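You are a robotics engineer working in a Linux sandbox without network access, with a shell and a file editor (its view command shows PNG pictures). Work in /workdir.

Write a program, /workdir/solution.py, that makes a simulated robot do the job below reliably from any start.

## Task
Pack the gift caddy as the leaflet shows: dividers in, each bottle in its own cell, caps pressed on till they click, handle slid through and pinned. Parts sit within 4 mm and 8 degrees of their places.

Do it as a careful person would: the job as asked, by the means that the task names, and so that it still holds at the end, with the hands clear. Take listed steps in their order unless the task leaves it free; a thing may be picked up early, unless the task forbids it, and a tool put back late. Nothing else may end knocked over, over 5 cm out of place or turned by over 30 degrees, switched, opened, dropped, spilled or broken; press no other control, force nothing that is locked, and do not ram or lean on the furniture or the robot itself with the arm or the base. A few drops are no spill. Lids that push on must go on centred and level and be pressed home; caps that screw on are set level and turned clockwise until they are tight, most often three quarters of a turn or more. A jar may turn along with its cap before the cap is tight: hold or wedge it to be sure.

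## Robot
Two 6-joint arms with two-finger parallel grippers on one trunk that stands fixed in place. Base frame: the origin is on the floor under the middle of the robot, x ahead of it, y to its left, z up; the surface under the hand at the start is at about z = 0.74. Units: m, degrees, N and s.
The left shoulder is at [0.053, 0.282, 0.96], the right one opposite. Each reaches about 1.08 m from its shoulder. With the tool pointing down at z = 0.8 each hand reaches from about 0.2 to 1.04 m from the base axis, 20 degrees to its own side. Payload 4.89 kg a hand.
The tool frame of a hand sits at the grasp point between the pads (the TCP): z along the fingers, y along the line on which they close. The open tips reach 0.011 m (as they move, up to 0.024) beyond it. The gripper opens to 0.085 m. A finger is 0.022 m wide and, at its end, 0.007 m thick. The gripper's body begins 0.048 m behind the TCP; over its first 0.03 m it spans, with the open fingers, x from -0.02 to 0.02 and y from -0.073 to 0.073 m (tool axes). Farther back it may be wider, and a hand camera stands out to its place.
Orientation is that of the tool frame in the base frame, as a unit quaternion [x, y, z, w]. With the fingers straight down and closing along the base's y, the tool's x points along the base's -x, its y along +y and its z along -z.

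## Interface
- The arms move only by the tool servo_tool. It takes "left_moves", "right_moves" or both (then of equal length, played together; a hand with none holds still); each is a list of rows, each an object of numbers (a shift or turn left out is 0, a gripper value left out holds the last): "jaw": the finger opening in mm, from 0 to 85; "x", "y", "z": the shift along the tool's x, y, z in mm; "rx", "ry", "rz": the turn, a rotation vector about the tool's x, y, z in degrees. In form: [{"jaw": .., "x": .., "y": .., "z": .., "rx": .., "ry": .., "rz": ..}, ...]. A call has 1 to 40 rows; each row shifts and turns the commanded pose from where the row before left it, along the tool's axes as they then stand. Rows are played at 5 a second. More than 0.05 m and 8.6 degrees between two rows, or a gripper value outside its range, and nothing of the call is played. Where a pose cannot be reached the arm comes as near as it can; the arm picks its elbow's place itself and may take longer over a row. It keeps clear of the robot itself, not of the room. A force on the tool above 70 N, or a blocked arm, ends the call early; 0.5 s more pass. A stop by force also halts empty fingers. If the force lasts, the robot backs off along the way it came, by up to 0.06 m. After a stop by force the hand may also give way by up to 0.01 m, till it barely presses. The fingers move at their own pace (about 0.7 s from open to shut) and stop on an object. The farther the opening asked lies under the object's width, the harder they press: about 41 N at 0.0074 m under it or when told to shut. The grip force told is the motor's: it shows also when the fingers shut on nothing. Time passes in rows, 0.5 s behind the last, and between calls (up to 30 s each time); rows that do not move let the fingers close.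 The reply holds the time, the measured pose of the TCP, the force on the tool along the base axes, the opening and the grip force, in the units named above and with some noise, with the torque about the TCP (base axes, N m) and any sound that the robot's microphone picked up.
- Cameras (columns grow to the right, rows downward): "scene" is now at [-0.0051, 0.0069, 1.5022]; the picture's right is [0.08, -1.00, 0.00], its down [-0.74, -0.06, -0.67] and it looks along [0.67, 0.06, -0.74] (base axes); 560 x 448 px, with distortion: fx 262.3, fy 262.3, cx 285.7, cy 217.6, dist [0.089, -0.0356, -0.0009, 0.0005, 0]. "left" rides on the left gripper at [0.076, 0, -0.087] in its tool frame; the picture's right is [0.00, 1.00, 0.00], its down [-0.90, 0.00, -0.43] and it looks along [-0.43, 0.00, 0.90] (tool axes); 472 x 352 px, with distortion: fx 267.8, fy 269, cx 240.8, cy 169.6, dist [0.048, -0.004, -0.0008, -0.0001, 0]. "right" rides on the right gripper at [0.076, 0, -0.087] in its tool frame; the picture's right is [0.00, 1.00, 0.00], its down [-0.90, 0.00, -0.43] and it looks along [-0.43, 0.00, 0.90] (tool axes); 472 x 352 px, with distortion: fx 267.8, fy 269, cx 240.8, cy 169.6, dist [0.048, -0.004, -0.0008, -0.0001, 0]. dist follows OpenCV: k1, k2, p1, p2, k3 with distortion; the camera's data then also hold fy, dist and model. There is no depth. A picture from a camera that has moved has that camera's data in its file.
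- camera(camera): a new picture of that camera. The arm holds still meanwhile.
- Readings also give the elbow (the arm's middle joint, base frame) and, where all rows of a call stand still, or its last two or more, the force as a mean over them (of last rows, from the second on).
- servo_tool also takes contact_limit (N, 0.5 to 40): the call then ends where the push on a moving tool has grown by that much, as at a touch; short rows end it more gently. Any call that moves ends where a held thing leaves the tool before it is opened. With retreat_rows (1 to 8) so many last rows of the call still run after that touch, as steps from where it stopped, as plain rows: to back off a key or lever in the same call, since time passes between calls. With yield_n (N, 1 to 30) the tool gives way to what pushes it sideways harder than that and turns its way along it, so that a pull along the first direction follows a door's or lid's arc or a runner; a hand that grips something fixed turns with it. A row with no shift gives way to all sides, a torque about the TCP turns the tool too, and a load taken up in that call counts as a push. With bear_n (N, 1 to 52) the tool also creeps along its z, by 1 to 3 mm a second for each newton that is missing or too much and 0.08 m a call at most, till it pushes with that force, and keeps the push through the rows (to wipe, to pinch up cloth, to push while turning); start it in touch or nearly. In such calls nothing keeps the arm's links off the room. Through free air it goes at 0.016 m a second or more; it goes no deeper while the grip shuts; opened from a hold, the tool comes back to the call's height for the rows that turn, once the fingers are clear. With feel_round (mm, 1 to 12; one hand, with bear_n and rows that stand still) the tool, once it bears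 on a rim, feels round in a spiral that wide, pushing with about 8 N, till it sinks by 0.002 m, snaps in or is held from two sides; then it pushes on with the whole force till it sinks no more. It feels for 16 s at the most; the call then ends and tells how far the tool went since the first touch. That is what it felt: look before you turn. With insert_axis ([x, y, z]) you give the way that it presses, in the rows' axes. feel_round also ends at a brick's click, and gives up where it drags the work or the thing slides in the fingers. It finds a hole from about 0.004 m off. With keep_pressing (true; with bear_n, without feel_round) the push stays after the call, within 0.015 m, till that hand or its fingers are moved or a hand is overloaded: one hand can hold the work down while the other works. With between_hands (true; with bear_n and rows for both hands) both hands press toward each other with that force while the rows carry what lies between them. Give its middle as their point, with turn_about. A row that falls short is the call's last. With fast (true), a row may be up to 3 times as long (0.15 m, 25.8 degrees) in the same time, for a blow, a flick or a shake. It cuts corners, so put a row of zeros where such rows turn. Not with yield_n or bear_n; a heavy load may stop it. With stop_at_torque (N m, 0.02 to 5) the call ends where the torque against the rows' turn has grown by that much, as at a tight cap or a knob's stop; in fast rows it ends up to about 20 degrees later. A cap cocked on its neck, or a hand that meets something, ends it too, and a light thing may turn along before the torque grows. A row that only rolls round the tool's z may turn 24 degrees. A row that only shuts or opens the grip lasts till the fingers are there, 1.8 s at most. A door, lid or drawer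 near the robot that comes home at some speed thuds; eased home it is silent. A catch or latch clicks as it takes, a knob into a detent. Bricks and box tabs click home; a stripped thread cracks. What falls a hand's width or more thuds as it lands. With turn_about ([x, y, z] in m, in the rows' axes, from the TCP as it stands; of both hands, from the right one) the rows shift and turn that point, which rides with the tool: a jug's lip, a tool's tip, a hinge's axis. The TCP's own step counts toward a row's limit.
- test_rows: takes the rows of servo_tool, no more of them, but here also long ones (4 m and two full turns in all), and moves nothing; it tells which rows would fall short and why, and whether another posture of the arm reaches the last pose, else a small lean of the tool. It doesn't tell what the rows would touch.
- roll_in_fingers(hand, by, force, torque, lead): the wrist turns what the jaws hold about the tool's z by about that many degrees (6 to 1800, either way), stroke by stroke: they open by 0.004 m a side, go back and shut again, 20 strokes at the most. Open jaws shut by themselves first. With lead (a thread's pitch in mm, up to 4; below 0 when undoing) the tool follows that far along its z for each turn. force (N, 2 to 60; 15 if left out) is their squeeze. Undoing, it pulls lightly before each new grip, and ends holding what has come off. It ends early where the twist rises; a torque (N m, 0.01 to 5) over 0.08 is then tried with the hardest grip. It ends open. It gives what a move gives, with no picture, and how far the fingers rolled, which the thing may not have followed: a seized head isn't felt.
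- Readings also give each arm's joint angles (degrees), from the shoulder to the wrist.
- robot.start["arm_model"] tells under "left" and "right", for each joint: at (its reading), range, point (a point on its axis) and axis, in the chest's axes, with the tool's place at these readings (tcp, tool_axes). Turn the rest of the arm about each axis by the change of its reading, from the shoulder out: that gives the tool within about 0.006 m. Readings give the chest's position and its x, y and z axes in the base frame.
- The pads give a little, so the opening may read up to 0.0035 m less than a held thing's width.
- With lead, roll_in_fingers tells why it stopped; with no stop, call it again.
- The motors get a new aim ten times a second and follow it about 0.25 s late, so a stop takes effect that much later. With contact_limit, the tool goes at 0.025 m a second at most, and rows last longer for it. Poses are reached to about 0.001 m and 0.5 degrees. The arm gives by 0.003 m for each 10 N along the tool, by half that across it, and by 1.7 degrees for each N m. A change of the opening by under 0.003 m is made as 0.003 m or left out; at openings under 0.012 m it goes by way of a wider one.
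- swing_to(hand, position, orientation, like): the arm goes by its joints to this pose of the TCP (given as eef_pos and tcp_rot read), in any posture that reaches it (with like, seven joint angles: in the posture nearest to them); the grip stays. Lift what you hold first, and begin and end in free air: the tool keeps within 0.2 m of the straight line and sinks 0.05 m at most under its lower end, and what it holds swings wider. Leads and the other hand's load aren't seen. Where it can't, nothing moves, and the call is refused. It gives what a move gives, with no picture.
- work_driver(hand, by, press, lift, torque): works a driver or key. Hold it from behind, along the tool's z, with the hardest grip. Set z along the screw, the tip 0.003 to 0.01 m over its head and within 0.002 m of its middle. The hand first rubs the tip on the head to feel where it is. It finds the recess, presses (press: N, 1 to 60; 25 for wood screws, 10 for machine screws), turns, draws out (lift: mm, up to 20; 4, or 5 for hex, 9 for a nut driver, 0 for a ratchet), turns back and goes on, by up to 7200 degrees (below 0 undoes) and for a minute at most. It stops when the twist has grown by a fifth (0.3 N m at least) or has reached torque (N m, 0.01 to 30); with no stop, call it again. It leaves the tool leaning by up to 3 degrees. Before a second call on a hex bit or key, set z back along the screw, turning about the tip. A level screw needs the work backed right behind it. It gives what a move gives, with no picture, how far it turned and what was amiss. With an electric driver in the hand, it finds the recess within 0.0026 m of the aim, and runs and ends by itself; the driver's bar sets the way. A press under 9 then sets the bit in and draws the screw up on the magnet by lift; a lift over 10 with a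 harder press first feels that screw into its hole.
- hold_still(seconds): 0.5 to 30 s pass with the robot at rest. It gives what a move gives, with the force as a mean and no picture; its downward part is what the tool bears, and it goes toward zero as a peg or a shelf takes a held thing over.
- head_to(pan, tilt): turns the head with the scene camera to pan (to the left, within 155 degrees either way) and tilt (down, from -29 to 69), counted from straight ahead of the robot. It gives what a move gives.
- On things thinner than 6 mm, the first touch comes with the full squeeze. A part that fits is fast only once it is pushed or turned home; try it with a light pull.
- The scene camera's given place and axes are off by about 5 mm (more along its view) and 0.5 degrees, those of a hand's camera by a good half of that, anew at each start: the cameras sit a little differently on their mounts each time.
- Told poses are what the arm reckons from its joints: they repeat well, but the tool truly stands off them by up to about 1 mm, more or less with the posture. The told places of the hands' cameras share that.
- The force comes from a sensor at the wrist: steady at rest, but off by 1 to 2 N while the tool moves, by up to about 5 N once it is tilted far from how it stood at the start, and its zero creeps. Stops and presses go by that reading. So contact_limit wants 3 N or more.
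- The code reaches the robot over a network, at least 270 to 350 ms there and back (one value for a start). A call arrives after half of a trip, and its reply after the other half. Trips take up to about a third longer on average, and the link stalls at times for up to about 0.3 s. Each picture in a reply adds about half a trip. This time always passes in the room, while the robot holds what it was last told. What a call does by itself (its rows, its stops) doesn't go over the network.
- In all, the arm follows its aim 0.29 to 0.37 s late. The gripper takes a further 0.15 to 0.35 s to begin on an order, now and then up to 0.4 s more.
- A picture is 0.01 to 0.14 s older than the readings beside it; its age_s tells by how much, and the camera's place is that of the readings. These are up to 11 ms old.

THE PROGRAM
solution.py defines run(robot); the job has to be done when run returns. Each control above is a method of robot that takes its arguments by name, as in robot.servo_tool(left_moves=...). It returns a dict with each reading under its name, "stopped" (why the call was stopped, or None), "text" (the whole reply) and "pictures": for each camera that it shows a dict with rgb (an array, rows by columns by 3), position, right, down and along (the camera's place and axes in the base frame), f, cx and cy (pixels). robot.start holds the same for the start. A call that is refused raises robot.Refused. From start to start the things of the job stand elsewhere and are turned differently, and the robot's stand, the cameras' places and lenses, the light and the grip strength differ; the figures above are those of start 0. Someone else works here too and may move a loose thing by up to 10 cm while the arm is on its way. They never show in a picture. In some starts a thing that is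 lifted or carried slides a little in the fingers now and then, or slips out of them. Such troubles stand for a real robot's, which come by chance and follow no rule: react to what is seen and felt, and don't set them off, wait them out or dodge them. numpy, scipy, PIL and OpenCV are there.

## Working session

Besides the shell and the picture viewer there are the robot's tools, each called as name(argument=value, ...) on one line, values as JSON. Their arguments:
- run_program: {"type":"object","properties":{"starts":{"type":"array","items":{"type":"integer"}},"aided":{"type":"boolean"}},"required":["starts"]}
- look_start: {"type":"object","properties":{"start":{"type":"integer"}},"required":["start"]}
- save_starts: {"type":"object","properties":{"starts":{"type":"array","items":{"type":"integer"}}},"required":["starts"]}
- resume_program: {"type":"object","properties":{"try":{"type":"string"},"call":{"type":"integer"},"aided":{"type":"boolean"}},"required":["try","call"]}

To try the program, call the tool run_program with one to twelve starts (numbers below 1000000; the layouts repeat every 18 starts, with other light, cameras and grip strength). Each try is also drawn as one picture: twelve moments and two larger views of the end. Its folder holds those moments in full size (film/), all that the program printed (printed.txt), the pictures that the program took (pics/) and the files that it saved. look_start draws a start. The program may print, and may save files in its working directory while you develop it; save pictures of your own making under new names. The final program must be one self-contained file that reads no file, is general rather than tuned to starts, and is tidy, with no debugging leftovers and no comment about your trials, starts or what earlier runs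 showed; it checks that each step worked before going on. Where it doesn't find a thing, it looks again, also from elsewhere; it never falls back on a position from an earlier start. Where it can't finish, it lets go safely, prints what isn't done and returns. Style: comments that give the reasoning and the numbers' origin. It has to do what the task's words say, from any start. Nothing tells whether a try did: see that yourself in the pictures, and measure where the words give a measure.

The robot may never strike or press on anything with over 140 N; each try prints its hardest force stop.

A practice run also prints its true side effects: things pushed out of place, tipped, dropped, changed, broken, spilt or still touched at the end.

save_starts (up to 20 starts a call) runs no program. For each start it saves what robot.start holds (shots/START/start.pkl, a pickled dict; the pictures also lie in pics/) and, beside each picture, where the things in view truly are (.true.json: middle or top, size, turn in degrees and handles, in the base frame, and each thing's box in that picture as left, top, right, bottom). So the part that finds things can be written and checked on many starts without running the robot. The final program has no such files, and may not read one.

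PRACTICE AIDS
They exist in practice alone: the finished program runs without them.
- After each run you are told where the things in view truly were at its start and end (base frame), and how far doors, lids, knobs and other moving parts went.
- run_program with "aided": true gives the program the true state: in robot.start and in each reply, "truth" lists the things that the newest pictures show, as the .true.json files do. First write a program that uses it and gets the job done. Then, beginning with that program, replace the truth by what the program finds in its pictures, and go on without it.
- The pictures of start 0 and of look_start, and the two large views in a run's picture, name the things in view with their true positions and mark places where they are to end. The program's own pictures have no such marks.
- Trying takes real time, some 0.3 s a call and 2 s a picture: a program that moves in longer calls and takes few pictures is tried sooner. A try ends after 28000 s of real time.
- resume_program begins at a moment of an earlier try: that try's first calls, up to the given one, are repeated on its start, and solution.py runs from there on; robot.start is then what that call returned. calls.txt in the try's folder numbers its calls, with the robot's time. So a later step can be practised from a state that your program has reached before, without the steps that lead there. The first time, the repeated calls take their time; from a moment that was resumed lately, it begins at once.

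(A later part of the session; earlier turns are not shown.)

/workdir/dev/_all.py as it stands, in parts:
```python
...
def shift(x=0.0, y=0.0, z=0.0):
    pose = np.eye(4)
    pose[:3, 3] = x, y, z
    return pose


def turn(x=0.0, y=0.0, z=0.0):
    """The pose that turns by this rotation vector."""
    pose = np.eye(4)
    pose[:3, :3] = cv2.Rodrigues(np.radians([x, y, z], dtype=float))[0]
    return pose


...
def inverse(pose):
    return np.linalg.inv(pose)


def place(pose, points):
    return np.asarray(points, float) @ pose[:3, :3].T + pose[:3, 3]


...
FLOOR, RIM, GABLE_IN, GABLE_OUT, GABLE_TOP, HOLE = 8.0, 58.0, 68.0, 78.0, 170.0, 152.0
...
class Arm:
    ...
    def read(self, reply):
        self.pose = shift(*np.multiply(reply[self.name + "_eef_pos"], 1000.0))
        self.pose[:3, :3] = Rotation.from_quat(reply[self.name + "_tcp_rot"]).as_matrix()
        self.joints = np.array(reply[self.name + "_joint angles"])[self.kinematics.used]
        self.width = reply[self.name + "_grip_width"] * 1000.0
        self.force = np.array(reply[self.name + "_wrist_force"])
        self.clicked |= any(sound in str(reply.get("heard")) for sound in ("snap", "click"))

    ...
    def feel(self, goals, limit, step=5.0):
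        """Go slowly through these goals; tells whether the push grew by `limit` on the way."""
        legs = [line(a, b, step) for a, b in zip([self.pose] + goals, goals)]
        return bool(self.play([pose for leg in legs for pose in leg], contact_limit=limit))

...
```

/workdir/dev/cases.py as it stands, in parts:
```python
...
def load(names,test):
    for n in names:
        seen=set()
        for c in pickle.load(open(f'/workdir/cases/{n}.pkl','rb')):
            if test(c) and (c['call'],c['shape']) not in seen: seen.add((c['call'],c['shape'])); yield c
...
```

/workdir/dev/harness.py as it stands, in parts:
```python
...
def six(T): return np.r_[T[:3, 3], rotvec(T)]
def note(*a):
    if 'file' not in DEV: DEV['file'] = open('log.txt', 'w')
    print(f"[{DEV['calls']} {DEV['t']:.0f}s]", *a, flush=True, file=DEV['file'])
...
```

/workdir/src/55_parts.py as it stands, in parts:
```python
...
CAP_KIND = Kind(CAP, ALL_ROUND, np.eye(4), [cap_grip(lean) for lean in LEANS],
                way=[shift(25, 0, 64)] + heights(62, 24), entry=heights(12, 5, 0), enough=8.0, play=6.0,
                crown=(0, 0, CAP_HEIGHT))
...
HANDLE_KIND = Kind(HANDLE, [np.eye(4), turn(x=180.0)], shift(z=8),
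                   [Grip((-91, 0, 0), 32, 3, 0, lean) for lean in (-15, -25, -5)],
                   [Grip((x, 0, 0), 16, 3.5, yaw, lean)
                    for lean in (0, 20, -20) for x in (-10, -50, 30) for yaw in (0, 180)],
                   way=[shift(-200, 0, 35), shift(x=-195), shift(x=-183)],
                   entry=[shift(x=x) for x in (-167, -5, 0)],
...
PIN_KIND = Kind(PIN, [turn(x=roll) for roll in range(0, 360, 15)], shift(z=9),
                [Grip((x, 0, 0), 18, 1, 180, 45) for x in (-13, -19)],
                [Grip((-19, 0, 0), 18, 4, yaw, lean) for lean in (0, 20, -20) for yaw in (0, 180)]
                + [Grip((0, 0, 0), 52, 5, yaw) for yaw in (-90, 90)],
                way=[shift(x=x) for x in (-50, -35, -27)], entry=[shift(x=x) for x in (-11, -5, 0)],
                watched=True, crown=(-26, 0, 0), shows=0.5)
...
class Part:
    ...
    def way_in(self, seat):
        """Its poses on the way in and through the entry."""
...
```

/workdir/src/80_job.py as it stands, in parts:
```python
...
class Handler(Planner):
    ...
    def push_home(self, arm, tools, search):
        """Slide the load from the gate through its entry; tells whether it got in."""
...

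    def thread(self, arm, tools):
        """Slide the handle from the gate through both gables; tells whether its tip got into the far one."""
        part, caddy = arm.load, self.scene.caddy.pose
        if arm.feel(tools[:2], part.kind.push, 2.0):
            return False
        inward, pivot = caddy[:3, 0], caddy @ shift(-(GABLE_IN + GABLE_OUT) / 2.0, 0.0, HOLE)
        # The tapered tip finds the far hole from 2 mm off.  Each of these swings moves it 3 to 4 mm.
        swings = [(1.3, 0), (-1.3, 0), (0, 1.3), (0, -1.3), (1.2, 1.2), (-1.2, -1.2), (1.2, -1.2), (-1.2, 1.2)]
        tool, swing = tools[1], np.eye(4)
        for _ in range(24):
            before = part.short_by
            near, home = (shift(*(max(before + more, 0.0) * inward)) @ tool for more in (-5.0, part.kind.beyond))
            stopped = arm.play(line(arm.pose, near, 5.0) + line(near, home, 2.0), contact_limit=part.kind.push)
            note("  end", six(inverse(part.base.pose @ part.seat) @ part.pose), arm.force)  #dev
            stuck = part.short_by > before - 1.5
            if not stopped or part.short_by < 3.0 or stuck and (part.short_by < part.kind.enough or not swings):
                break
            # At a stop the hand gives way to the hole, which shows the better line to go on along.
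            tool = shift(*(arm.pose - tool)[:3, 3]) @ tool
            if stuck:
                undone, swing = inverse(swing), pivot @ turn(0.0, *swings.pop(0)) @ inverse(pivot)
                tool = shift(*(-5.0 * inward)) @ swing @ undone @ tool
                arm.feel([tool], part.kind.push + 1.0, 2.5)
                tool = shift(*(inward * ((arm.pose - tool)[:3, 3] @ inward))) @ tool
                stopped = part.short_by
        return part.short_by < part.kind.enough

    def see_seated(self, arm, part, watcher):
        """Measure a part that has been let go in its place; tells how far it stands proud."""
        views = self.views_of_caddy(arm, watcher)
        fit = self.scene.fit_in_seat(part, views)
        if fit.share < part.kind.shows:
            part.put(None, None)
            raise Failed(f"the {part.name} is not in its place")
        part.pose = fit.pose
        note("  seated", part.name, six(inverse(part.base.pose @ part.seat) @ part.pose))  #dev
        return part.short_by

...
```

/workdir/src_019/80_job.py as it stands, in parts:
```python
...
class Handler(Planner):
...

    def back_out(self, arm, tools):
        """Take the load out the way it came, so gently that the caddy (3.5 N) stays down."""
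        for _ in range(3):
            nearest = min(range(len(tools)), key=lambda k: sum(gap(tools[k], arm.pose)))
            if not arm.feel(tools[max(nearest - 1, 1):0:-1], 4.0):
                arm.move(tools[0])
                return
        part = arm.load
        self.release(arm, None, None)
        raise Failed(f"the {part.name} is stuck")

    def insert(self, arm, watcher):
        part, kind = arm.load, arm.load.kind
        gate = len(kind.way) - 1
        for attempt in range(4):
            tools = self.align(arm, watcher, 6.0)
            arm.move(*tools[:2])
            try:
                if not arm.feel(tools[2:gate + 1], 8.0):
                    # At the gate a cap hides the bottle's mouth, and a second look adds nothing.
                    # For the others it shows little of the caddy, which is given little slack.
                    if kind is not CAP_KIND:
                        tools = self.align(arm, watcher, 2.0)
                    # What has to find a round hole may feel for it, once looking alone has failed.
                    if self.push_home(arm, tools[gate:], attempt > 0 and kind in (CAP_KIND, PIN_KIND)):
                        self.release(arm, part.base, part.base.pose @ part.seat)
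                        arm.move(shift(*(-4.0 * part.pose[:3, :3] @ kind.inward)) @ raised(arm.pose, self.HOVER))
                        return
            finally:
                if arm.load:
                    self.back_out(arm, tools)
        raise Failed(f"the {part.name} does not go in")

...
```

```bash
cd /workdir && for r in 019_start55 019_start53 019_start64 018_start35; do echo "=== $r"; grep -n "plan handle" runs/$r/log.txt | head; awk '/plan handle/{f=1} f{print} /plan pin/{if(f)exit}' runs/$r/log.txt | grep -v "fit \|spot\|travel" | cut -c1-170 | head -48; done
```

```text
=== 019_start55
500:[340 806s] plan handle 3.8 left
[340 806s] plan handle 3.8 left
[342 812s]     fit225 handle 0.98/261 moved [0.2 0.3 0.  0.  0.  0.1] spread [0.1 0.1 0.  0.  0.  0.1]
[345 818s]   grasp [-0.2  0.   0.3 -0.  -0.4  0. ] w 31.9 [0.3 0.3 0. ]
[347 826s] lookout 0.43
[349 831s]     fit226 caddy 0.93/128 moved [ 2.9  0.1 -0.9  0.1  0.1 -0.1] spread [3.5 0.3 1.3 0.3 0.4 0.2]
[350 831s]     fit227 caddy 0.95/371 moved [-3.6 -0.1  0.5 -0.1 -0.1  0.1] spread [0.1 0.3 0.2 0.1 0.1 0.1]
[350 831s]     fit228 handle 0.90/381 moved [ 1.1  0.1 -1.  -0.   0.3  0. ] spread [0.2 0.1 0.2 0.1 0.1 0.1]
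[350 831s]     fit229 handle 0.90/384 moved [ 0.9  0.2  2.1 -0.1  0.5  0.1] spread [0.2 0.1 0.2 0.3 0.1 0.1]
[350 831s]     hold vs grip [-1.   0.   0.2  0.   0.3 -0. ]
[350 831s]   off [-201.5   -0.2   33.5    0.2    0.1    0.4]
[353 837s]     fit230 caddy 0.88/45 moved [-2.  -0.4 -0.3 -0.  -0.1 -0.5] spread [1.1 0.5 0.6 0.3 0.4 0.3]
[354 837s]     fit231 caddy 0.96/373 moved [-1.5  0.2  0.8 -0.1  0.   0.5] spread [0.1 0.3 0.2 0.1 0.1 0.1]
[354 837s]     fit232 handle 0.94/403 moved [-0.3 -0.1  0.2 -0.   0.2 -0. ] spread [0.2 0.1 0.2 0.1 0.1 0.1]
[354 837s]     fit233 handle 0.95/403 moved [-0.6 -0.   3.3 -0.   0.3  0. ] spread [0.2 0.1 0.2 0.3 0.1 0.1]
[354 837s]     hold vs grip [-0.8  0.1 -0.3  0.   0.5  0. ]
[354 837s]   off [-181.    -1.8    0.3    0.2    0.4    0.3]
[355 848s]    stop left stopped in row 40 (left hand): the force on the tool changed by as much as  [-0.7  0.5 -0.7]
[355 848s]   end [-31.9  -0.    1.   -0.4  -0.2   0.2] [-0.7  0.5 -0.7]
[356 849s]    stop left stopped in row 3 (left hand): the force on the tool changed by as much as w [-0.8 -2.   1.3]
[356 849s]   end [-31.4  -0.4   0.7   0.1  -0.3  -0.4] [-0.8 -2.   1.3]
[357 851s]    stop left stopped in row 4 (left hand): the force on the tool changed by as much as w [ 0.5  0.5 -0.9]
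[358 852s]    stop left stopped in row 2 (left hand): the force on the tool changed by as much as w [-0.9  1.3  1.7]
[359 854s]    stop left stopped in row 3 (left hand): the force on the tool changed by as much as w [ 0.4  1.  -0.6]
[360 855s] TROUBLE the handle is stuck
[387 891s]     fit234 caddy 0.90/1876 moved [-0.1  0.5 -0.  -0.  -0.   0.6] spread [0.1 0.1 0.  0.  0.  0. ]
[387 891s]     fit235 rack 0.93/867 moved [ 0.3  0.9  0.   0.   0.  -0. ] spread [0.1 0.1 0.  0.  0.  0.1]
[387 891s]     fit236 pin 0.77/542 moved [0.1 0.9 0.  0.  0.  2.5] spread [0.1 0.1 0.  0.  0.  0.4]
[387 891s]     fit237 handle 0.59/540 moved [-2.7 -1.7 -3.2  0.   0.   0. ] spread [0.2 0.1 0.3 0.  0.  0. ]
[387 891s]     fit238 handle 0.61/551 moved [12.1 -1.7 -3.1  0.   0.   0. ] spread [0.2 0.1 0.3 0.  0.  0. ]
[387 891s]     fit239 handle 0.44/572 moved [-4.9 -0.6  0.   0.   0.   0. ] spread [0.1 0.6 0.  0.  0.  0.1]
[387 891s]     fit240 handle 0.37/518 moved [ 5.7  0.5  0.   0.   0.  -0.1] spread [0.1 0.8 0.  0.  0.  0.1]
[387 891s]     fit241 handle 0.40/551 moved [10.9  0.9  0.   0.   0.  -0.1] spread [0.1 0.7 0.  0.  0.  0.1]
[387 891s]     fit242 handle 0.34/493 moved [10.2 -1.   0.   0.   0.  -0. ] spread [0.1 0.8 0.  0.  0.  0.1]
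[387 891s]     fit243 handle 0.38/391 moved [ 9.2  0.9  0.   0.   0.  -0.1] spread [0.2 0.9 0.  0.  0.  0.1]
[387 891s]     fit244 handle 0.39/396 moved [ 8.7 -0.8  0.   0.   0.   0. ] spread [0.2 0.7 0.  0.  0.  0.1]
[387 891s]     fit245 handle 0.41/426 moved [ 5.1  1.   0.   0.   0.  -0.2] spread [0.2 0.7 0.  0.  0.  0.1]
[387 891s]     fit246 handle 0.40/395 moved [10.6 -0.8  0.   0.   0.  -0. ] spread [0.2 0.8 0.  0.  0.  0.1]
[387 891s]     fit247 handle 0.41/415 moved [ 1.2 -2.3  0.   0.   0.   0.2] spread [0.1 1.4 0.  0.  0.  0.1]
[387 891s]     fit248 handle 0.40/396 moved [ 9.4  2.4  0.   0.   0.  -0.2] spread [0.1 0.8 0.  0.  0.  0.1]
[387 891s]     fit249 handle 0.43/416 moved [10.2 -2.4  0.   0.   0.   0. ] spread [0.1 1.  0.  0.  0.  0.1]
[387 891s]     fit250 handle 0.42/403 moved [ 7.6  2.3  0.   0.   0.  -0.1] spread [0.1 1.3 0.  0.  0.  0.1]
[387 891s]     fit251 handle 0.43/641 moved [ 6.3 -0.4  0.   0.   0.  -0.1] spread [0.1 0.7 0.  0.  0.  0.1]
[387 891s]     fit252 handle 0.41/649 moved [ 5.2  0.4  0.   0.   0.  -0. ] spread [0.1 0.6 0.  0.  0.  0.1]
[387 891s]     fit253 handle 0.39/412 moved [ 5.5  1.1  0.   0.   0.  -0.1] spread [0.2 0.9 0.  0.  0.  0.1]
[387 891s]     fit254 handle 0.42/431 moved [ 1.6 -1.1  0.   0.   0.  -0.1] spread [0.2 0.4 0.  0.  0.  0.1]
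[387 891s]     fit255 handle 0.38/505 moved [12.2  0.6  0.   0.   0.   0.1] spread [0.1 0.6 0.  0.  0.  0.1]
[387 891s]     fit256 handle 0.38/496 moved [ 5.2 -0.6  0.   0.   0.  -0. ] spread [0.1 0.9 0.  0.  0.  0.1]
[387 891s]     fit257 handle 0.46/700 moved [ 4.5  1.4  0.   0.   0.  -0.1] spread [0.1 0.5 0.  0.  0.  0.1]
=== 019_start53
470:[309 749s] plan handle 2.0 None
471:[309 749s] plan handle 2.0 None
472:[309 749s] plan handle 2.0 None
473:[309 749s] plan handle 2.0 None
474:[309 749s] plan handle 2.0 None
475:[309 749s] plan handle 3.8 left
488:[322 778s] plan handle 3.8 left
[309 749s] plan handle 2.0 None
[309 749s] plan handle 2.0 None
[309 749s] plan handle 2.0 None
[309 749s] plan handle 2.0 None
[309 749s] plan handle 2.0 None
[309 749s] plan handle 3.8 left
[309 749s] relocate handle [880. 285.] -135 left
[312 759s]     fit217 handle 0.91/212 moved [0.6 1.  0.  0.  0.  0.1] spread [0.1 0.1 0.  0.  0.  0.1]
[315 765s]   grasp [-0.5  0.1  0.2 -0.3 -0.4  0. ] w 16.0 [-0.7  0.7  0.8]
[318 769s]     fit218 handle 0.94/132 moved [ 0.3  0.  -0.1  0.  -0.1  0. ] spread [0.1 0.  0.3 0.1 0.1 0. ]
[318 769s]     fit219 handle 0.98/142 moved [ 0.3  0.1  0.6 -0.  -0.   0.1] spread [0.1 0.1 1.6 0.3 0.7 0. ]
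[318 769s]     hold vs grip [ 0.3 -0.  -0.  -0.  -0.1 -0. ]
[319 774s]    stop left stopped in row 15 (left hand): the force on the tool changed by as much as  [0.  0.4 0.4]
[319 774s]   down [ 0.4  0.7 -0.2  0.1 -0.4 -0.3] [0.  0.4 0.4]
[322 778s]     fit220 handle 0.94/219 moved [-0.3  1.   0.   0.   0.  -0.1] spread [0.1 0.1 0.  0.  0.  0.1]
[322 778s] plan handle 3.8 left
[324 782s]     fit221 handle 0.95/253 moved [ 0.1 -0.1  0.   0.   0.  -0.2] spread [0.1 0.1 0.  0.  0.  0.1]
[327 789s]   grasp [ 0.3  0.2 -0.2  0.  -0.2 -0.1] w 32.0 [-1.1 -0.1  0.5]
[329 796s] lookout 0.72
[331 800s]     fit222 caddy 0.97/103 moved [-0.4 -0.6  1.2  0.2  0.1 -0.2] spread [2.6 0.6 1.3 0.3 0.4 0.3]
[332 800s]     fit223 caddy 0.90/410 moved [ 0.4  0.9 -1.5 -0.1 -0.   0.3] spread [0.2 0.3 0.2 0.2 0.1 0.2]
[332 800s]     fit224 handle 0.81/269 moved [-1.5 -0.3  2.1 -0.   0.2 -0.1] spread [0.2 0.1 0.2 0.1 0.1 0.1]
[332 800s]     fit225 handle 0.81/267 moved [-1.9 -0.3  5.3  0.   0.4 -0. ] spread [0.2 0.1 0.2 0.3 0.1 0.1]
[332 800s]     hold vs grip [ 0.9 -0.2 -2.4  0.   0.2  0.1]
[332 800s]   off [-202.4   -0.9   33.8   -0.2   -0.     0.2]
[335 806s]     fit226 caddy 0.78/46 moved [-1.4 -1.  -0.1 -0.2  0.  -0.1] spread [1.1 0.7 0.6 0.3 0.4 0.4]
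[336 806s]     fit227 caddy 0.89/403 moved [ 1.8  1.8 -1.3  0.1 -0.   0.4] spread [0.2 0.3 0.2 0.2 0.1 0.2]
[336 806s]     fit228 handle 0.88/345 moved [-0.2 -0.  -0.2 -0.   0.2 -0.1] spread [0.2 0.1 0.2 0.1 0.1 0.1]
[336 806s]     fit229 handle 0.85/338 moved [-1.  -0.   2.8 -0.   0.2 -0. ] spread [0.2 0.1 0.2 0.3 0.1 0.1]
[336 806s]     hold vs grip [ 1.  -0.1 -2.5  0.   0.4  0.1]
[336 806s]   off [-181.6   -0.5    0.6    0.     0.3   -0.3]
[337 817s]    stop left stopped in row 40 (left hand): the force on the tool changed by as much as  [ 0.2 -0.4  1.8]
[337 817s]   end [-34.    0.6  -1.   -0.   -0.    0.1] [ 0.2 -0.4  1.8]
[338 819s]    stop left stopped in row 5 (left hand): the force on the tool changed by as much as w [-0.6  0.3  0.6]
[338 819s]   end [-22.9   0.   -1.4  -0.1   0.8   0.1] [-0.6  0.3  0.6]
[339 821s]    stop left stopped in row 3 (left hand): the force on the tool changed by as much as w [0.  0.5 0.2]
[339 821s]   end [-22.8  -0.3  -0.3   0.1   0.   -0.1] [0.  0.5 0.2]
[342 824s]     fit230 caddy 0.93/360 moved [ 3.3  1.  -2.7  0.1 -0.1  0.5] spread [0.4 0.2 0.4 0.1 0.1 0.1]
[343 824s]     fit231 caddy 0.91/377 moved [-1.5  0.7  1.3  0.   0.  -0.2] spread [0.2 0.3 0.2 0.2 0.1 0.2]
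[343 824s]     fit232 handle 0.74/365 moved [-1.6 -0.1 -0.4 -0.   0.  -0. ] spread [0.2 0.1 0.1 0.  0.  0. ]
[343 824s]     fit233 handle 0.91/489 moved [-8.2 -0.  -0.4 -0.   0.  -0. ] spread [0.1 0.1 0.1 0.  0.  0. ]
[343 824s]   seated handle [-23.7  -0.   -0.4  -0.    0.   -0. ]
[346 834s]    stop left stopped in row 19 (left hand): the force on the tool changed by as much as  [-1.4  2.4  0.1]
[346 834s]   press 22.0 [-1.4  2.4  0.1] False
[348 837s]     fit234 caddy 0.97/240 moved [-0.1  0.1  0.3 -0.   0.   0. ] spread [0.5 0.2 0.7 0.1 0.2 0.2]
[349 837s]     fit235 caddy 0.91/377 moved [-1.3  0.7  1.   0.1  0.  -0.2] spread [0.2 0.3 0.2 0.2 0.1 0.2]
[349 837s]     fit236 handle 0.89/308 moved [-0.4  0.2 -0.4  0.  -0.   0. ] spread [0.2 0.2 0.1 0.  0.  0. ]
[349 837s]     fit237 handle 0.89/308 moved [15.1  0.2 -0.4  0.  -0.   0. ] spread [0.2 0.2 0.1 0.  0.  0. ]
=== 019_start64
526:[372 850s] plan handle 2.0 None
527:[372 850s] plan handle 2.0 None
528:[372 850s] plan handle 2.0 None
529:[372 850s] plan handle 2.0 None
530:[372 850s] plan handle 2.0 None
531:[372 850s] plan handle 3.8 left
544:[385 878s] plan handle 3.8 left
[372 850s] plan handle 2.0 None
[372 850s] plan handle 2.0 None
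[372 850s] plan handle 2.0 None
[372 850s] plan handle 2.0 None
[372 850s] plan handle 2.0 None
[372 850s] plan handle 3.8 left
[372 850s] relocate handle [880. 240.] -135 left
[375 859s]     fit243 handle 0.97/225 moved [-0.2 -0.2  0.   0.   0.   0.1] spread [0.1 0.1 0.  0.  0.  0.1]
[378 866s]   grasp [ 0.3  0.2  0.1 -0.1 -0.4  0. ] w 16.0 [-0.5  0.3  0.5]
[381 870s]     fit244 handle 0.97/147 moved [ 0.2 -0.  -0.2 -0.  -0.1 -0. ] spread [0.1 0.  0.3 0.1 0.1 0. ]
[381 870s]     fit245 handle 0.99/152 moved [ 0.3 -0.   1.   0.  -0.1 -0. ] spread [0.1 0.  1.7 0.3 0.8 0. ]
[381 870s]     hold vs grip [-0.4 -0.   0.1  0.  -0.1  0. ]
[382 874s]    stop left stopped in row 15 (left hand): the force on the tool changed by as much as  [-0.3  0.8  0. ]
[382 874s]   down [-0.5  0.  -0.2 -0.  -0.2  0. ] [-0.3  0.8  0. ]
[385 878s]     fit246 handle 0.94/219 moved [-0.8  0.2  0.   0.   0.   0. ] spread [0.1 0.1 0.  0.  0.  0.1]
[385 878s] plan handle 3.8 left
[387 882s]     fit247 handle 0.96/255 moved [ 0.1  0.1  0.   0.   0.  -0. ] spread [0.1 0.1 0.  0.  0.  0.1]
[390 889s]   grasp [ 0.4 -0.6 -0.  -0.2  0.1  0. ] w 32.0 [-0.1  0.6 -0.6]
[392 895s] lookout 0.79
[394 900s]     fit248 caddy 0.87/121 moved [ 2.8  0.2  0.1 -0.   0.  -0.1] spread [3.6 0.3 1.3 0.3 0.4 0.2]
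[395 900s]     fit249 caddy 0.95/451 moved [-2.8  1.1 -0.1  0.1 -0.   0.2] spread [0.2 0.4 0.2 0.2 0.1 0.1]
[395 900s]     fit250 handle 0.90/365 moved [ 1.1  0.2 -0.3 -0.   0.1  0.1] spread [0.2 0.1 0.1 0.1 0.1 0.1]
[395 900s]     fit251 handle 0.90/365 moved [ 1.1  0.2  2.7 -0.1  0.2  0.1] spread [0.2 0.1 0.2 0.3 0.1 0.1]
[395 900s]     hold vs grip [-1.5  0.1  0.2  0.   0.1 -0.1]
[395 900s]   off [-201.4   -1.1   35.4   -0.2    0.2    0.1]
[398 905s]     fit252 caddy 0.81/35 moved [-1.8  0.1 -0.2 -0.1 -0.1 -0.6] spread [1.1 0.6 0.6 0.3 0.4 0.4]
[399 905s]     fit253 caddy 0.95/452 moved [-1.   0.8  0.2  0.   0.1  0.7] spread [0.2 0.3 0.2 0.2 0.1 0.1]
[399 905s]     fit254 handle 0.92/415 moved [-0.4 -0.   0.2 -0.   0.1 -0. ] spread [0.2 0.1 0.1 0.1 0.1 0.1]
[399 905s]     fit255 handle 0.92/414 moved [-0.5 -0.   3.2 -0.1  0.2  0. ] spread [0.2 0.1 0.1 0.3 0.1 0.1]
[399 905s]     hold vs grip [-1.2  0.1 -0.3  0.1  0.3 -0.1]
[399 905s]   off [-181.5   -1.7    1.3   -0.3   -0.     0.7]
[400 916s]    stop left stopped in row 40 (left hand): the force on the tool changed by as much as  [0.  0.7 0.5]
[400 916s]   end [-36.4  -0.3  -0.9   0.3  -0.   -0.1] [0.  0.7 0.5]
[401 918s]    stop left stopped in row 6 (left hand): the force on the tool changed by as much as w [-1.9 -2.   1.3]
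[401 918s]   end [-26.4  -0.9   0.   -0.3  -0.2  -0.4] [-1.9 -2.   1.3]
[402 919s]    stop left stopped in row 3 (left hand): the force on the tool changed by as much as w [-0.7  0.2 -0.4]
[402 919s]   end [-27.5  -0.4  -0.8  -0.2   0.4  -0.1] [-0.7  0.2 -0.4]
[405 930s]     fit256 caddy 0.87/128 moved [ 1.2  0.3 -0.2  0.1  0.   0.7] spread [3.6 0.3 1.3 0.3 0.4 0.2]
[406 930s]     fit257 caddy 0.95/448 moved [-2.3  0.8  0.3 -0.   0.1 -0.1] spread [0.2 0.4 0.2 0.2 0.1 0.1]
[406 930s]     fit258 handle 0.94/388 moved [ 0.4 -0.2  0.3  0.  -0.6 -0. ] spread [0.2 0.1 0.1 0.1 0.1 0.1]
[406 930s]     fit259 handle 0.95/390 moved [ 0.6 -0.4  3.3  0.  -0.9 -0.2] spread [0.2 0.1 0.1 0.3 0.1 0.1]
[406 930s]     hold vs grip [-1.3 -0.1  0.5  0.  -0.4 -0. ]
[406 930s]   off [-200.6    1.4   36.    -0.3   -1.    -0.7]
[409 935s]     fit260 caddy 0.81/35 moved [-1.1  0.2 -0.1 -0.2  0.  -0.7] spread [1.1 0.6 0.6 0.3 0.4 0.4]
[410 935s]     fit261 caddy 0.95/450 moved [-1.2  0.6  0.4  0.1  0.1  0.6] spread [0.2 0.3 0.2 0.2 0.1 0.1]
[410 935s]     fit262 handle 0.92/412 moved [-0.3 -0.1  0.7  0.   0.1 -0.1] spread [0.2 0.1 0.1 0.1 0.1 0.1]
[410 935s]     fit263 handle 0.92/413 moved [-0.3 -0.1  3.7  0.   0.1 -0.1] spread [0.2 0.1 0.1 0.3 0.1 0.1]
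[410 935s]     hold vs grip [-1.1 -0.1 -0.3  0.1 -0.3  0. ]
=== 018_start35
603:[422 1006s] plan handle 2.0 None
604:[422 1006s] plan handle 2.0 None
605:[422 1006s] plan handle 2.0 None
606:[422 1006s] plan handle 2.0 None
607:[422 1006s] plan handle 2.0 None
608:[422 1006s] plan handle 3.8 left
621:[435 1034s] plan handle 3.8 left
[422 1006s] plan handle 2.0 None
[422 1006s] plan handle 2.0 None
[422 1006s] plan handle 2.0 None
[422 1006s] plan handle 2.0 None
[422 1006s] plan handle 2.0 None
[422 1006s] plan handle 3.8 left
[422 1006s] relocate handle [880. 285.] -135 left
[425 1016s]     fit264 handle 0.85/199 moved [ 0.5 -0.1  0.   0.   0.   0. ] spread [0.1 0.1 0.  0.  0.  0.1]
[428 1022s]   grasp [-0.5  0.  -0.8 -0.1 -0.1 -0.2] w 15.9 [-0.1  1.1 -0.1]
[431 1026s]     fit265 handle 0.88/133 moved [-0.2 -0.  -0.1  0.  -0.1 -0.1] spread [0.1 0.  0.3 0.1 0.1 0. ]
[431 1026s]     fit266 handle 0.94/149 moved [-0.2 -0.  -0.1 -0.  -0.3 -0. ] spread [0.2 0.  1.8 0.3 0.8 0. ]
[431 1026s]     hold vs grip [ 0.7  0.   1.  -0.  -0.1  0.1]
[432 1030s]    stop left stopped in row 15 (left hand): the force on the tool changed by as much as  [0.  0.7 0.4]
[432 1030s]   down [-0.2  0.1 -0.  -0.2 -0.1 -0.1] [0.  0.7 0.4]
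[435 1034s]     fit267 handle 0.94/218 moved [-0.5  0.1  0.   0.   0.   0.1] spread [0.1 0.1 0.  0.  0.  0.1]
[435 1034s] plan handle 3.8 left
[437 1038s]     fit268 handle 0.89/236 moved [-0.9 -0.1  0.   0.   0.  -0.1] spread [0.1 0.1 0.  0.  0.  0.1]
[440 1046s]   grasp [-0.4 -0.2 -0.2 -0.1 -0.1 -0.3] w 32.1 [-0.3  1.2  0.7]
[442 1053s] lookout 0.72
[444 1058s]     fit269 caddy 0.94/131 moved [ 1.2 -0.1 -0.9  0.   0.  -0.3] spread [3.5 0.3 1.3 0.3 0.4 0.2]
[445 1058s]     fit270 caddy 0.95/454 moved [-0.4  0.9  1.3  0.1 -0.1  0.2] spread [0.2 0.3 0.2 0.2 0.1 0.2]
[445 1058s]     fit271 handle 0.88/339 moved [ 1.4 -0.3 -1.  -0.   0.2 -0.2] spread [0.2 0.1 0.2 0.1 0.1 0.1]
[445 1058s]     fit272 handle 0.88/338 moved [ 1.4 -0.4  2.  -0.1  0.2 -0.2] spread [0.2 0.1 0.2 0.3 0.1 0.1]
[445 1058s]     hold vs grip [-1.  -0.1  1.1  0.   0.2  0.1]
[445 1058s]   off [-201.8   -0.6   33.1    0.     0.3   -0.1]
[448 1063s]     fit273 caddy 0.97/39 moved [-0.8 -0.3 -0.1 -0.1 -0.  -0.3] spread [1.1 0.6 0.6 0.3 0.4 0.4]
[449 1063s]     fit274 caddy 0.95/449 moved [ 0.4  1.1  1.5  0.1 -0.1  0.6] spread [0.2 0.3 0.2 0.2 0.1 0.2]
[449 1063s]     fit275 handle 0.90/413 moved [-0.  -0.1 -0.1 -0.   0.1 -0.1] spread [0.2 0.1 0.2 0.1 0.1 0.1]
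[449 1063s]     fit276 handle 0.89/410 moved [-0.1 -0.1  2.9 -0.1  0.2 -0. ] spread [0.2 0.1 0.2 0.3 0.1 0.1]
[449 1063s]     hold vs grip [-1.1 -0.1  1.   0.1  0.3  0.2]
[449 1063s]   off [-182.5   -1.     0.1   -0.2    0.1    0.2]
[450 1074s]    stop left stopped in row 40 (left hand): the force on the tool changed by as much as  [-1.4 -1.4 -0.2]
[450 1074s]   end [-40.5   0.3  -0.5   0.   -0.2  -0. ] [-1.4 -1.4 -0.2]
[451 1076s]    stop left stopped in row 5 (left hand): the force on the tool changed by as much as w [-0.4  0.6 -0.6]
[451 1076s]   end [-35.2   0.   -1.1   0.2   0.3  -0.1] [-0.4  0.6 -0.6]
[452 1078s]    stop left stopped in row 5 (left hand): the force on the tool changed by as much as w [-0.3  0.5 -0.6]
[452 1078s]   end [-30.    0.8  -0.5  -0.1  -0.1   0.3] [-0.3  0.5 -0.6]
[453 1079s]    stop left stopped in row 4 (left hand): the force on the tool changed by as much as w [-0.5  0.7 -1.1]
[453 1079s]   end [-29.3  -0.3   0.2  -0.1  -0.   -0.2] [-0.5  0.7 -1.1]
[456 1090s]     fit277 caddy 0.94/134 moved [ 2.7  0.7 -0.6  0.1  0.1  0.3] spread [3.5 0.3 1.3 0.3 0.4 0.2]
[457 1090s]     fit278 caddy 0.92/446 moved [-1.1  0.8  1.9  0.1 -0.2  0.1] spread [0.2 0.3 0.2 0.2 0.1 0.2]
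[457 1090s]     fit279 handle 0.89/333 moved [ 0.1  0.3  0.9 -0.  -0.5  0.1] spread [0.2 0.1 0.2 0.1 0.1 0.1]
[457 1090s]     fit280 handle 0.92/346 moved [ 0.5  0.3  3.7 -0.1 -0.8  0.1] spread [0.2 0.1 0.2 0.3 0.1 0.1]
[457 1090s]     hold vs grip [-1.   0.   1.   0.1 -0.2  0.1]
[457 1090s]   off [-202.6    0.8   35.7    0.    -0.5   -0.5]
[460 1095s]     fit281 caddy 1.00/33 moved [-1.  -0.3 -0.2 -0.2 -0.1 -0.6] spread [1.1 0.6 0.6 0.3 0.4 0.4]
[461 1095s]     fit282 caddy 0.94/446 moved [-0.1  1.   2.2  0.2 -0.1  0.7] spread [0.2 0.3 0.2 0.2 0.1 0.2]
[461 1095s]     fit283 handle 0.87/395 moved [-0.2 -0.   0.2 -0.  -0.  -0. ] spread [0.2 0.1 0.2 0.1 0.1 0.1]
```

```bash
cd /workdir && cat dev/harness.py dev/resume.py dev/build.py; cat src/25_shapes.py | sed -n 60,173p
```

```text
# ======================= development harness =======================
import pickle, time, os, re, io, base64, traceback
from PIL import Image, ImageDraw
np.set_printoptions(suppress=True, linewidth=200, precision=1)
DEV = dict(calls=0, t=0.0, fits=0, truth=None, log=[])
def six(T): return np.r_[T[:3, 3], rotvec(T)]
def note(*a):
    if 'file' not in DEV: DEV['file'] = open('log.txt', 'w')
    print(f"[{DEV['calls']} {DEV['t']:.0f}s]", *a, flush=True, file=DEV['file'])
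def checkpoint(packer):
    number = DEV['step'] = DEV.get('step', -1) + 1
    note('=== step', number)
    robots = [packer.robot] + [a.robot for a in packer.arms]
    packer.robot = packer.arms[0].robot = packer.arms[1].robot = None
    try: pickle.dump(dump(packer), open(f"state{number:02d}_call{DEV['calls']}.pkl", 'wb'))
    finally: packer.robot, packer.arms[0].robot, packer.arms[1].robot = robots
def dump(packer):
    S = packer.scene
    return dict(arms=[{k: v for k, v in vars(a).items() if k in ('told_mount', 'mount', 'gains')} for a in packer.arms],
                parts=[dict(local=p.local, seat=p.seat, done=p.done, tried=p.tried, holder=p.holder and S.parts.index(p.holder)) for p in S.parts], backdrop=S.backdrop, top=S.top)
def restore(packer, d):
    S = packer.scene
    for a, v in zip(packer.arms, d['arms']): vars(a).update(v)
    for p, v in zip(S.parts, d['parts']): vars(p).update(v); p.holder = None if v['holder'] is None else S.parts[v['holder']]
    S.backdrop, S.top = d['backdrop'], d['top']
def sounds(text): return [l for l in text.split('\n') if not re.match(r'(t:|stopped in|(left|right)[_ ](eef|tcp|wrist|grip|joint|elbow|mean)|chest|head|truth|(left|right) joints)', l)]
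def draw_fit(f, k=0, size=(330, 270), pad=18):
    o = f.outlines[k]; hits = f.hits[sum(len(q.points) for q in f.outlines[:k]):][:len(o.points)] if f.count else np.zeros(len(o.points), bool)
    uv = o.view.project(place(f.pose, o.points)); h, w = o.view.rgb.shape[:2]
    x0, y0 = np.maximum(uv.min(0) - pad, 0).astype(int); x1, y1 = np.minimum(uv.max(0) + pad, (w, h)).astype(int)
    s = min(size[0] / (x1 - x0), size[1] / (y1 - y0))
    im = Image.fromarray(o.view.rgb[y0:y1, x0:x1]).resize((int((x1 - x0) * s), int((y1 - y0) * s)), Image.BICUBIC); d = ImageDraw.Draw(im)
    for (u, v), k in zip((uv - (x0, y0) + .5) * s, hits): d.rectangle([u - .5, v - .5, u + .5, v + .5], fill=(0, 255, 0) if k else (255, 0, 0))
    d.text((2, 2), f"#{DEV['fits']} {f.share:.2f}", fill=(255, 255, 0))
    return im
def show(part, fit):
    DEV['fits'] += 1
    note(f"    fit{DEV['fits']} {part.name} {fit.share:.2f}/{fit.count} moved", six(inverse(part.pose) @ fit.pose), 'spread', fit.spread)
    try:
        os.makedirs('fits', exist_ok=True); ims = [draw_fit(fit, k) for k in range(len(fit.outlines))]
        W = Image.new('RGB', (sum(i.width for i in ims), max(i.height for i in ims)))
        for k, i in enumerate(ims): W.paste(i, (sum(j.width for j in ims[:k]), 0))
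        W.save(f"fits/{DEV['fits']:03d}.png")
    except Exception as e: pass
class Spy:
    def __init__(self, robot): self.robot, self.start, self.Refused = robot, robot.start, robot.Refused; DEV['log'].append(('start', {}, robot.start))
    def __getattr__(self, name):
        def call(**kw):
            DEV['calls'] += 1
            r = getattr(self.robot, name)(**kw); DEV['t'] = r.get('t', DEV['t']); DEV['truth'] = r.get('truth', DEV['truth'])
            DEV['log'].append((name, kw, r))
            s = sounds(r.get('text', '')) if name != 'camera' else []
            if s: note('   said', s)
            return r
        return call
_run = run
def run(robot):
    try: _run(Spy(robot))
    except Exception as e: note(traceback.format_exc()); print('EXC', repr(e)[:200], 'call', DEV['calls'])
    finally:
        if not DEV.get('replay'): pickle.dump(DEV['log'], open('log.pkl', 'wb'))
def dev_look(packer):
    for c in ('left','right','scene'): packer.robot.camera(camera=c)
"""resume.py RUN STEP : build solution.py so that it goes on from that checkpoint"""
import sys,glob,pickle,base64,zlib,subprocess,re
run,step=sys.argv[1],int(sys.argv[2]); d=f'/workdir/runs/{run}'
f=glob.glob(f'{d}/state{step:02d}_call*.pkl')[0]; call=int(re.search(r'call(\d+)',f).group(1))
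log=pickle.load(open(d+'/log.pkl','rb')); base=log[0][1].get('base',0)
start={k:v for k,v in log[0][2].items() if k not in('pictures','truth')}
last={k:v for k,v in [r for n,kw,r in log[:call-base+1] if 'left_eef_pos' in r][-1].items() if k not in('pictures','truth')}
blob=base64.b64encode(zlib.compress(pickle.dumps((start,last,pickle.load(open(f,'rb')))))).decode()
open('/workdir/dev/_resume.py','w').write(f'''
import zlib
def _run(robot):
    start,last,state=pickle.loads(zlib.decompress(base64.b64decode("{blob}")))
    robot.start=dict(start,**{{k:v for k,v in last.items()}}); DEV['log'][0]=('start',dict(base={call}),robot.start); DEV['calls']={call}
    packer=Packer(robot); restore(packer,state)
    DEV['step']={step}-1
    for step in packer.steps()[{step}:]:
        checkpoint(packer); packer.persist(step)
''')
subprocess.run(['python3','/workdir/dev/build.py','/workdir/dev/_resume.py']+sys.argv[3:]); print('resume',run,'call',call)
import glob,sys,re
src=''.join(open(f).read() for f in sorted(glob.glob('/workdir/src/*.py')))
if 'final' in sys.argv: src=''.join(l for l in src.splitlines(True) if not l.rstrip().endswith('#dev'))
else: src+=open('/workdir/dev/harness.py').read()+''.join(open(f).read() for f in sys.argv[1:])
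open('/workdir/solution.py','w').write(src); compile(src,'solution.py','exec'); print(len(src.splitlines()),'lines')
        """Points some 6 mm apart on the body, for measuring clearance."""
        points = np.r_[self.corners, self.edges[:, 0]]
        low, high = points.min(0), points.max(0)
        grid = np.stack(np.meshgrid(*[np.linspace(a, b, int((b - a) / 8.0) + 2)
                                      for a, b in zip(low, high)]), -1).reshape(-1, 3)
        points = np.r_[points, grid[np.abs(self.distance(grid) + 2.0) < 2.1]]
        return points[np.unique(np.round(points / 6.0), axis=0, return_index=True)[1]]


def apart(first, second):
    """The gap between two bodies, each a (shape, pose)."""
    return first[0].distance(place(inverse(first[1]) @ second[1], second[0].skin)).min()


def box(xs, ys, zs):
    return list(itertools.product(xs, ys, zs))


def slab(outline, axis, span):
    """A flat outline, drawn out along `axis` (0, 1 or 2) over `span`."""
    return [np.insert(np.array(corner, float), axis, end) for corner in outline for end in span]


def lathe(*profile, sides=48):
    """A round solid about z through these (radius, z) pairs."""
    angles = np.linspace(0.0, 2.0 * np.pi, sides, endpoint=False)
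    return [(r * np.cos(a), r * np.sin(a), z) for r, z in profile for a in angles]


def mirrored(outline):
    return [(side * u, v) for u, v in outline for side in (-1, 1)]


# The caddy stands on its origin, with the gables along x and the label on -y.
FLOOR, RIM, GABLE_IN, GABLE_OUT, GABLE_TOP, HOLE = 8.0, 58.0, 68.0, 78.0, 170.0, 152.0
CADDY = Shape(
    box((-68, 68), (-44.5, 44.5), (0, FLOOR)),
    *[box((-68, 68), (side * 44.5, side * 50.5), (0, RIM)) for side in (-1, 1)],
    *[slab(outline, 0, (end * GABLE_IN, end * GABLE_OUT)) for end in (-1, 1) for outline in (
        mirrored([(50.5, 0), (50.5, 66), (20, 143.4)]),
        itertools.product((8.6, 20), (143.4, 160.6)),
        itertools.product((-8.6, -20), (143.4, 160.6)),
        mirrored([(20, 160.6), (20, 162), (17.5, 167), (12, GABLE_TOP)]))],
    spacing=3.0)

# Dividers stand on their origin and run along x.
DIVIDER_HEIGHT = 50.0
LONG_DIVIDER = Shape(
    box((-67, 67), (-2, 2), (0, 25)),
    *[box(xs, (-2, 2), (25, DIVIDER_HEIGHT)) for xs in ((-67, -25.5), (-20.5, 20.5), (25.5, 67))],
    spacing=1.5)
SHORT_DIVIDER = Shape(
    box((-44, 44), (-2, 2), (25, DIVIDER_HEIGHT)),
    *[box(xs, (-2, 2), (0, 25)) for xs in ((-44, -2.5), (2.5, 44))],
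    spacing=1.5)

# The rack lies along x; its dividers stand 35 mm apart, the long one on +y.
RACK = Shape(box((-100, 100), (-58, 58), (0, 20)), spacing=4.0)

BOTTLE_HEIGHT = 124.0
# The foot is clear glass and hardly shows; the rims of the label and the foil do.
BOTTLE = Shape(lathe((17, 0), (19.6, 11), (19.6, 76), (9, 100)), lathe((20, 11), (20, 72.5)),
               lathe((8.8, 100), (8.8, 119)), lathe((9.1, 119), (9.1, 121.8), (7.8, BOTTLE_HEIGHT)),
               opacity=0.6)
CAP_HEIGHT = 20.0
CAP = Shape(lathe((12.5, 0), (12.5, CAP_HEIGHT)), spacing=1.5)

# The handle's origin is its middle; its tip points along +x.
HANDLE = Shape(box((-100, -77), (-16, 16), (-8, 8)),
               box((-77, 92.5), (-8, 8), (-8, 8)) + box((100,), (-5, 5), (-5, 5)))
PIN_HOLE = 84.5

# The pin's origin is its middle; its tip points along +x.
PIN = Shape(*[place(turn(y=90.0), lathe(*profile, sides=32)) for profile in (
    ((9, -26), (9, -11)), ((5, -11), (5, 4)), ((3, 4), (3, 22), (1.2, 26)))], spacing=1.0)


def reach_of_tips(jaw):
    """How far the fingertips reach past the TCP: 11 mm open, on 57 mm long links."""
    return 11.0 + math.sqrt(57.0 ** 2 - (jaw / 2 - 5.0) ** 2) - math.sqrt(57.0 ** 2 - 37.5 ** 2)


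def pad(jaw, side):
    tip = reach_of_tips(jaw)
    corner = [(7.5 + 3.5 * math.cos(a), tip - 3.5 + 3.5 * math.sin(a)) for a in np.linspace(0, np.pi / 2, 4)]
    return slab(mirrored(corner + [(11, tip - 37.5)]), 1, (side * jaw / 2, side * (jaw / 2 + 7.0)))


@functools.lru_cache(maxsize=None)
def finger_shape(jaw):
    """The moving parts of a hand at this opening, in its tool frame."""
    half, tip = jaw / 2.0, reach_of_tips(jaw)
    knuckle = 63.0 + min(jaw, 60.0) / 6.0
    solids = []
    for side in (-1, 1):
        link = [(half, tip - 38), (half + 15, tip - 38), (half + 33, tip - 46),
                (knuckle, -62), (knuckle, -80), (8, -85)]
        solids += [pad(jaw, side),
                   box((-8, 8), (side * (half + 7), side * (half + 13.5)), (tip - 38, tip - 6)),
                   [(x, side * y, z) for y, z in link for x in np.array([-1, 1]) * (14 if z > -40 else 19.5)]]
    return Shape(*solids, spacing=6.0)


@functools.lru_cache(maxsize=None)
def hand_shape(jaw):
    """A whole hand: fingers, palm, wrist, camera, its bracket and the box opposite."""
    return Shape(*finger_shape(jaw).solids,
                 slab(mirrored([(12, -48), (42, -82), (38, -105)]), 0, (-19.5, 19.5)),
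                 lathe((38, -100), (38, -195), sides=12),
                 lathe((58, -195), (58, -300), sides=12),
                 slab([(62, -94), (82, -84), (100, -102), (78, -120)], 1, (-16, 16)),
                 slab([(36, -112), (36, -130), (72, -104), (72, -116)], 1, (-8, 8)),
                 box((-57, -28), (-18, 18), (-125, -83)), spacing=6.0)
```

```bash
cd /workdir && cat dev/ed.py && python3 - <<'EOF'
import sys; sys.path.insert(0,'dev')
old=open('src_019/80_job.py').read()
s=open('src/80_job.py').read()
a=old.index('    def back_out'); b=old.index('    def see_seated')
restored=old[a:b]
restored=restored.replace('''                    # What has to find a round hole may feel for it, once looking alone has failed.
                    if self.push_home(arm, tools[gate:], attempt > 0 and kind in (CAP_KIND, PIN_KIND)):
''','''                    # What has to find a round hole may feel for it, once looking alone has failed.
                    search = attempt > 0 and kind in (CAP_KIND, PIN_KIND)
                    if (self.thread(arm, tools[gate:]) if kind is HANDLE_KIND
                            else self.push_home(arm, tools[gate:], search)):
''')
new='''    def slide(self, arm, swing, short_by, step):
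        """Slide the handle, swung by so much about the near gable's hole, till it is `short_by` from home."""
        part, middle = arm.load, (GABLE_IN + GABLE_OUT) / 2.0
        seat = part.base.pose @ part.seat
        attitude = shift(*-seat[:3, 3]) @ seat @ turn(0.0, *swing)
        for _ in range(8):
            # At a stop the hand gives way to the hole, and so shows where that really is.
            before = part.short_by
            hole = place(part.pose, (before - middle, 0.0, 0.0))
            goal = shift(*hole) @ attitude @ shift(x=middle - short_by) @ inverse(arm.hold)
            stopped = arm.feel([goal], part.kind.push, step)
            note("  end", six(inverse(seat) @ part.pose), arm.force)  #dev
            if not stopped or abs(part.short_by - before) < 1.5 or part.short_by < 3.0:
                return

    def thread(self, arm, tools):
        """Put the handle from the gate through both gables; tells whether its tip got into the far one."""
        part = arm.load
        if arm.feel(tools[:2], part.kind.push, 2.0):
            return False
        # The tip meets the far gable 32 mm from home.  Its taper finds the hole from 3 mm off,
        # and a swing of 1.3 degrees moves it as far.
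        for swing in ((0, 0), (1.3, 0), (-1.3, 0), (0, 1.3), (0, -1.3), (1, 1), (-1, -1), (1, -1), (-1, 1)):
            self.slide(arm, swing, 38.0, 5.0)
            self.slide(arm, swing, -part.kind.beyond, 2.0)
            if part.short_by < part.kind.enough:
                return True
        self.slide(arm, (0, 0), 167.0, 5.0)
        return False

'''
a=s.index('    def thread'); b=s.index('    def see_seated')
s=s[:a]+new+restored+s[b:]
open('src/80_job.py','w').write(s)
EOF
python3 dev/resume.py 019_start55 18; ls runs | tail -30
```

```text
import re
def sub(f,a,b):
    p='/workdir/src/'+f; s=open(p).read(); assert s.count(a)==1,(f,a,s.count(a)); open(p,'w').write(s.replace(a,b))
def between(f,a,b,new):
    p='/workdir/src/'+f; s=open(p).read(); i=s.index(a); j=s.index(b,i) if b else len(s); open(p,'w').write(s[:i]+new+s[j:])
2098 lines
resume 019_start55 call 340
015_start33
015_start34
015_start35
015_start41
016_start21
017_start21
018_start19
018_start34
018_start35
018_start36
018_start38
018_start39
018_start40
018_start42
018_start44
018_start45
018_start48
018_start49
019_start50
019_start51
019_start53
019_start55
019_start57
019_start58
019_start59
019_start61
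019_start64
019_start65
019_start66
019_start67
```

```bash
cd /workdir && cat > dev/_inj.py <<'EOF'

_align = Handler.align
def align(self, arm, watcher, slack):
    tools = _align(self, arm, watcher, slack)
    if arm.load.kind is HANDLE_KIND and slack < 3:
        caddy = self.scene.caddy
        caddy.pose = caddy.pose @ shift(-73, 0, HOLE) @ turn(0, INJ[0], INJ[1]) @ shift(73, 0, -HOLE)
        tools = [pose @ inverse(arm.hold) for pose in arm.load.way_in(arm.load.seat)]
        note('INJECTED', INJ)
    return tools
Handler.align = align
INJ = (0.0, 1.8)
EOF
python3 dev/resume.py 019_start55 18 dev/_inj.py
```

```text
2110 lines
resume 019_start55 call 340
```

resume_program(try="019_start55", call=340)

```text
start 55: the program ran to its end; ended at 939 s after 56 calls; force stops 0; side effects: none; picture: runs/020_start55/film.png
truly, at the start (base frame, m): gift caddy middle [0.879, -0.045, 0.825], turned 168.0 degrees; long divider middle [0.7, 0.488, 0.771], turned -85.0 degrees; short divider middle [0.665, 0.485, 0.771], turned -85.0 degrees; short divider middle [0.63, 0.483, 0.771], turned -85.0 degrees; purple soy miniature middle [0.907, 0.133, 0.802], turned -71.0 degrees; red chilli oil miniature middle [0.897, -0.259, 0.802], turned 67.0 degrees; yellow sesame oil miniature middle [0.617, -0.119, 0.802], turned -124.0 degrees; blue vinegar miniature middle [0.659, 0.12, 0.802], turned -28.0 degrees; green pepper oil miniature middle [1.032, -0.141, 0.802], turned -118.0 degrees; white rice wine miniature middle [0.871, 0.208, 0.802], turned 48.0 degrees; caddy handle middle [0.915, 0.562, 0.748], turned 115.0 degrees; handle pin middle [0.55, 0.498, 0.749], turned 154.0 degrees; gift cap middle [0.699, 0.229, 0.75], turned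 -154.0 degrees; gift cap middle [0.735, -0.154, 0.75], turned 95.0 degrees; gift cap middle [0.718, 0.014, 0.75], turned -97.0 degrees; gift cap middle [0.76, -0.293, 0.75], turned 32.0 degrees
truly, at the end (base frame, m): gift caddy middle [0.579, 0.166, 0.825], turned -89.0 degrees; purple soy miniature middle [0.555, 0.211, 0.81], turned 95.0 degrees; red chilli oil miniature middle [0.557, 0.165, 0.81], turned 23.0 degrees; yellow sesame oil miniature middle [0.557, 0.12, 0.81], turned -18.0 degrees; blue vinegar miniature middle [0.602, 0.212, 0.81], turned -103.0 degrees; green pepper oil miniature middle [0.603, 0.167, 0.81], turned -72.0 degrees; white rice wine miniature middle [0.603, 0.122, 0.81], turned 125.0 degrees; caddy handle middle [0.579, 0.168, 0.891], turned -89.0 degrees; handle pin middle [0.58, 0.082, 0.903], turned -179.0 degrees; gift cap middle [0.557, 0.12, 0.865], turned -78.0 degrees; gift cap middle [0.603, 0.167, 0.865], turned 141.0 degrees; gift cap middle [0.603, 0.122, 0.865], turned -8.0 degrees; gift cap middle [0.555, 0.211, 0.865], turned -117.0 degrees; gift cap middle [0.602, 0.212, 0.865], turned 74.0 degrees; gift cap middle [0.557, 0.165, 0.865], turned 63.0 degrees; divider holder middle [0.664, 0.485, 0.75], turned -85.0 degrees
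```

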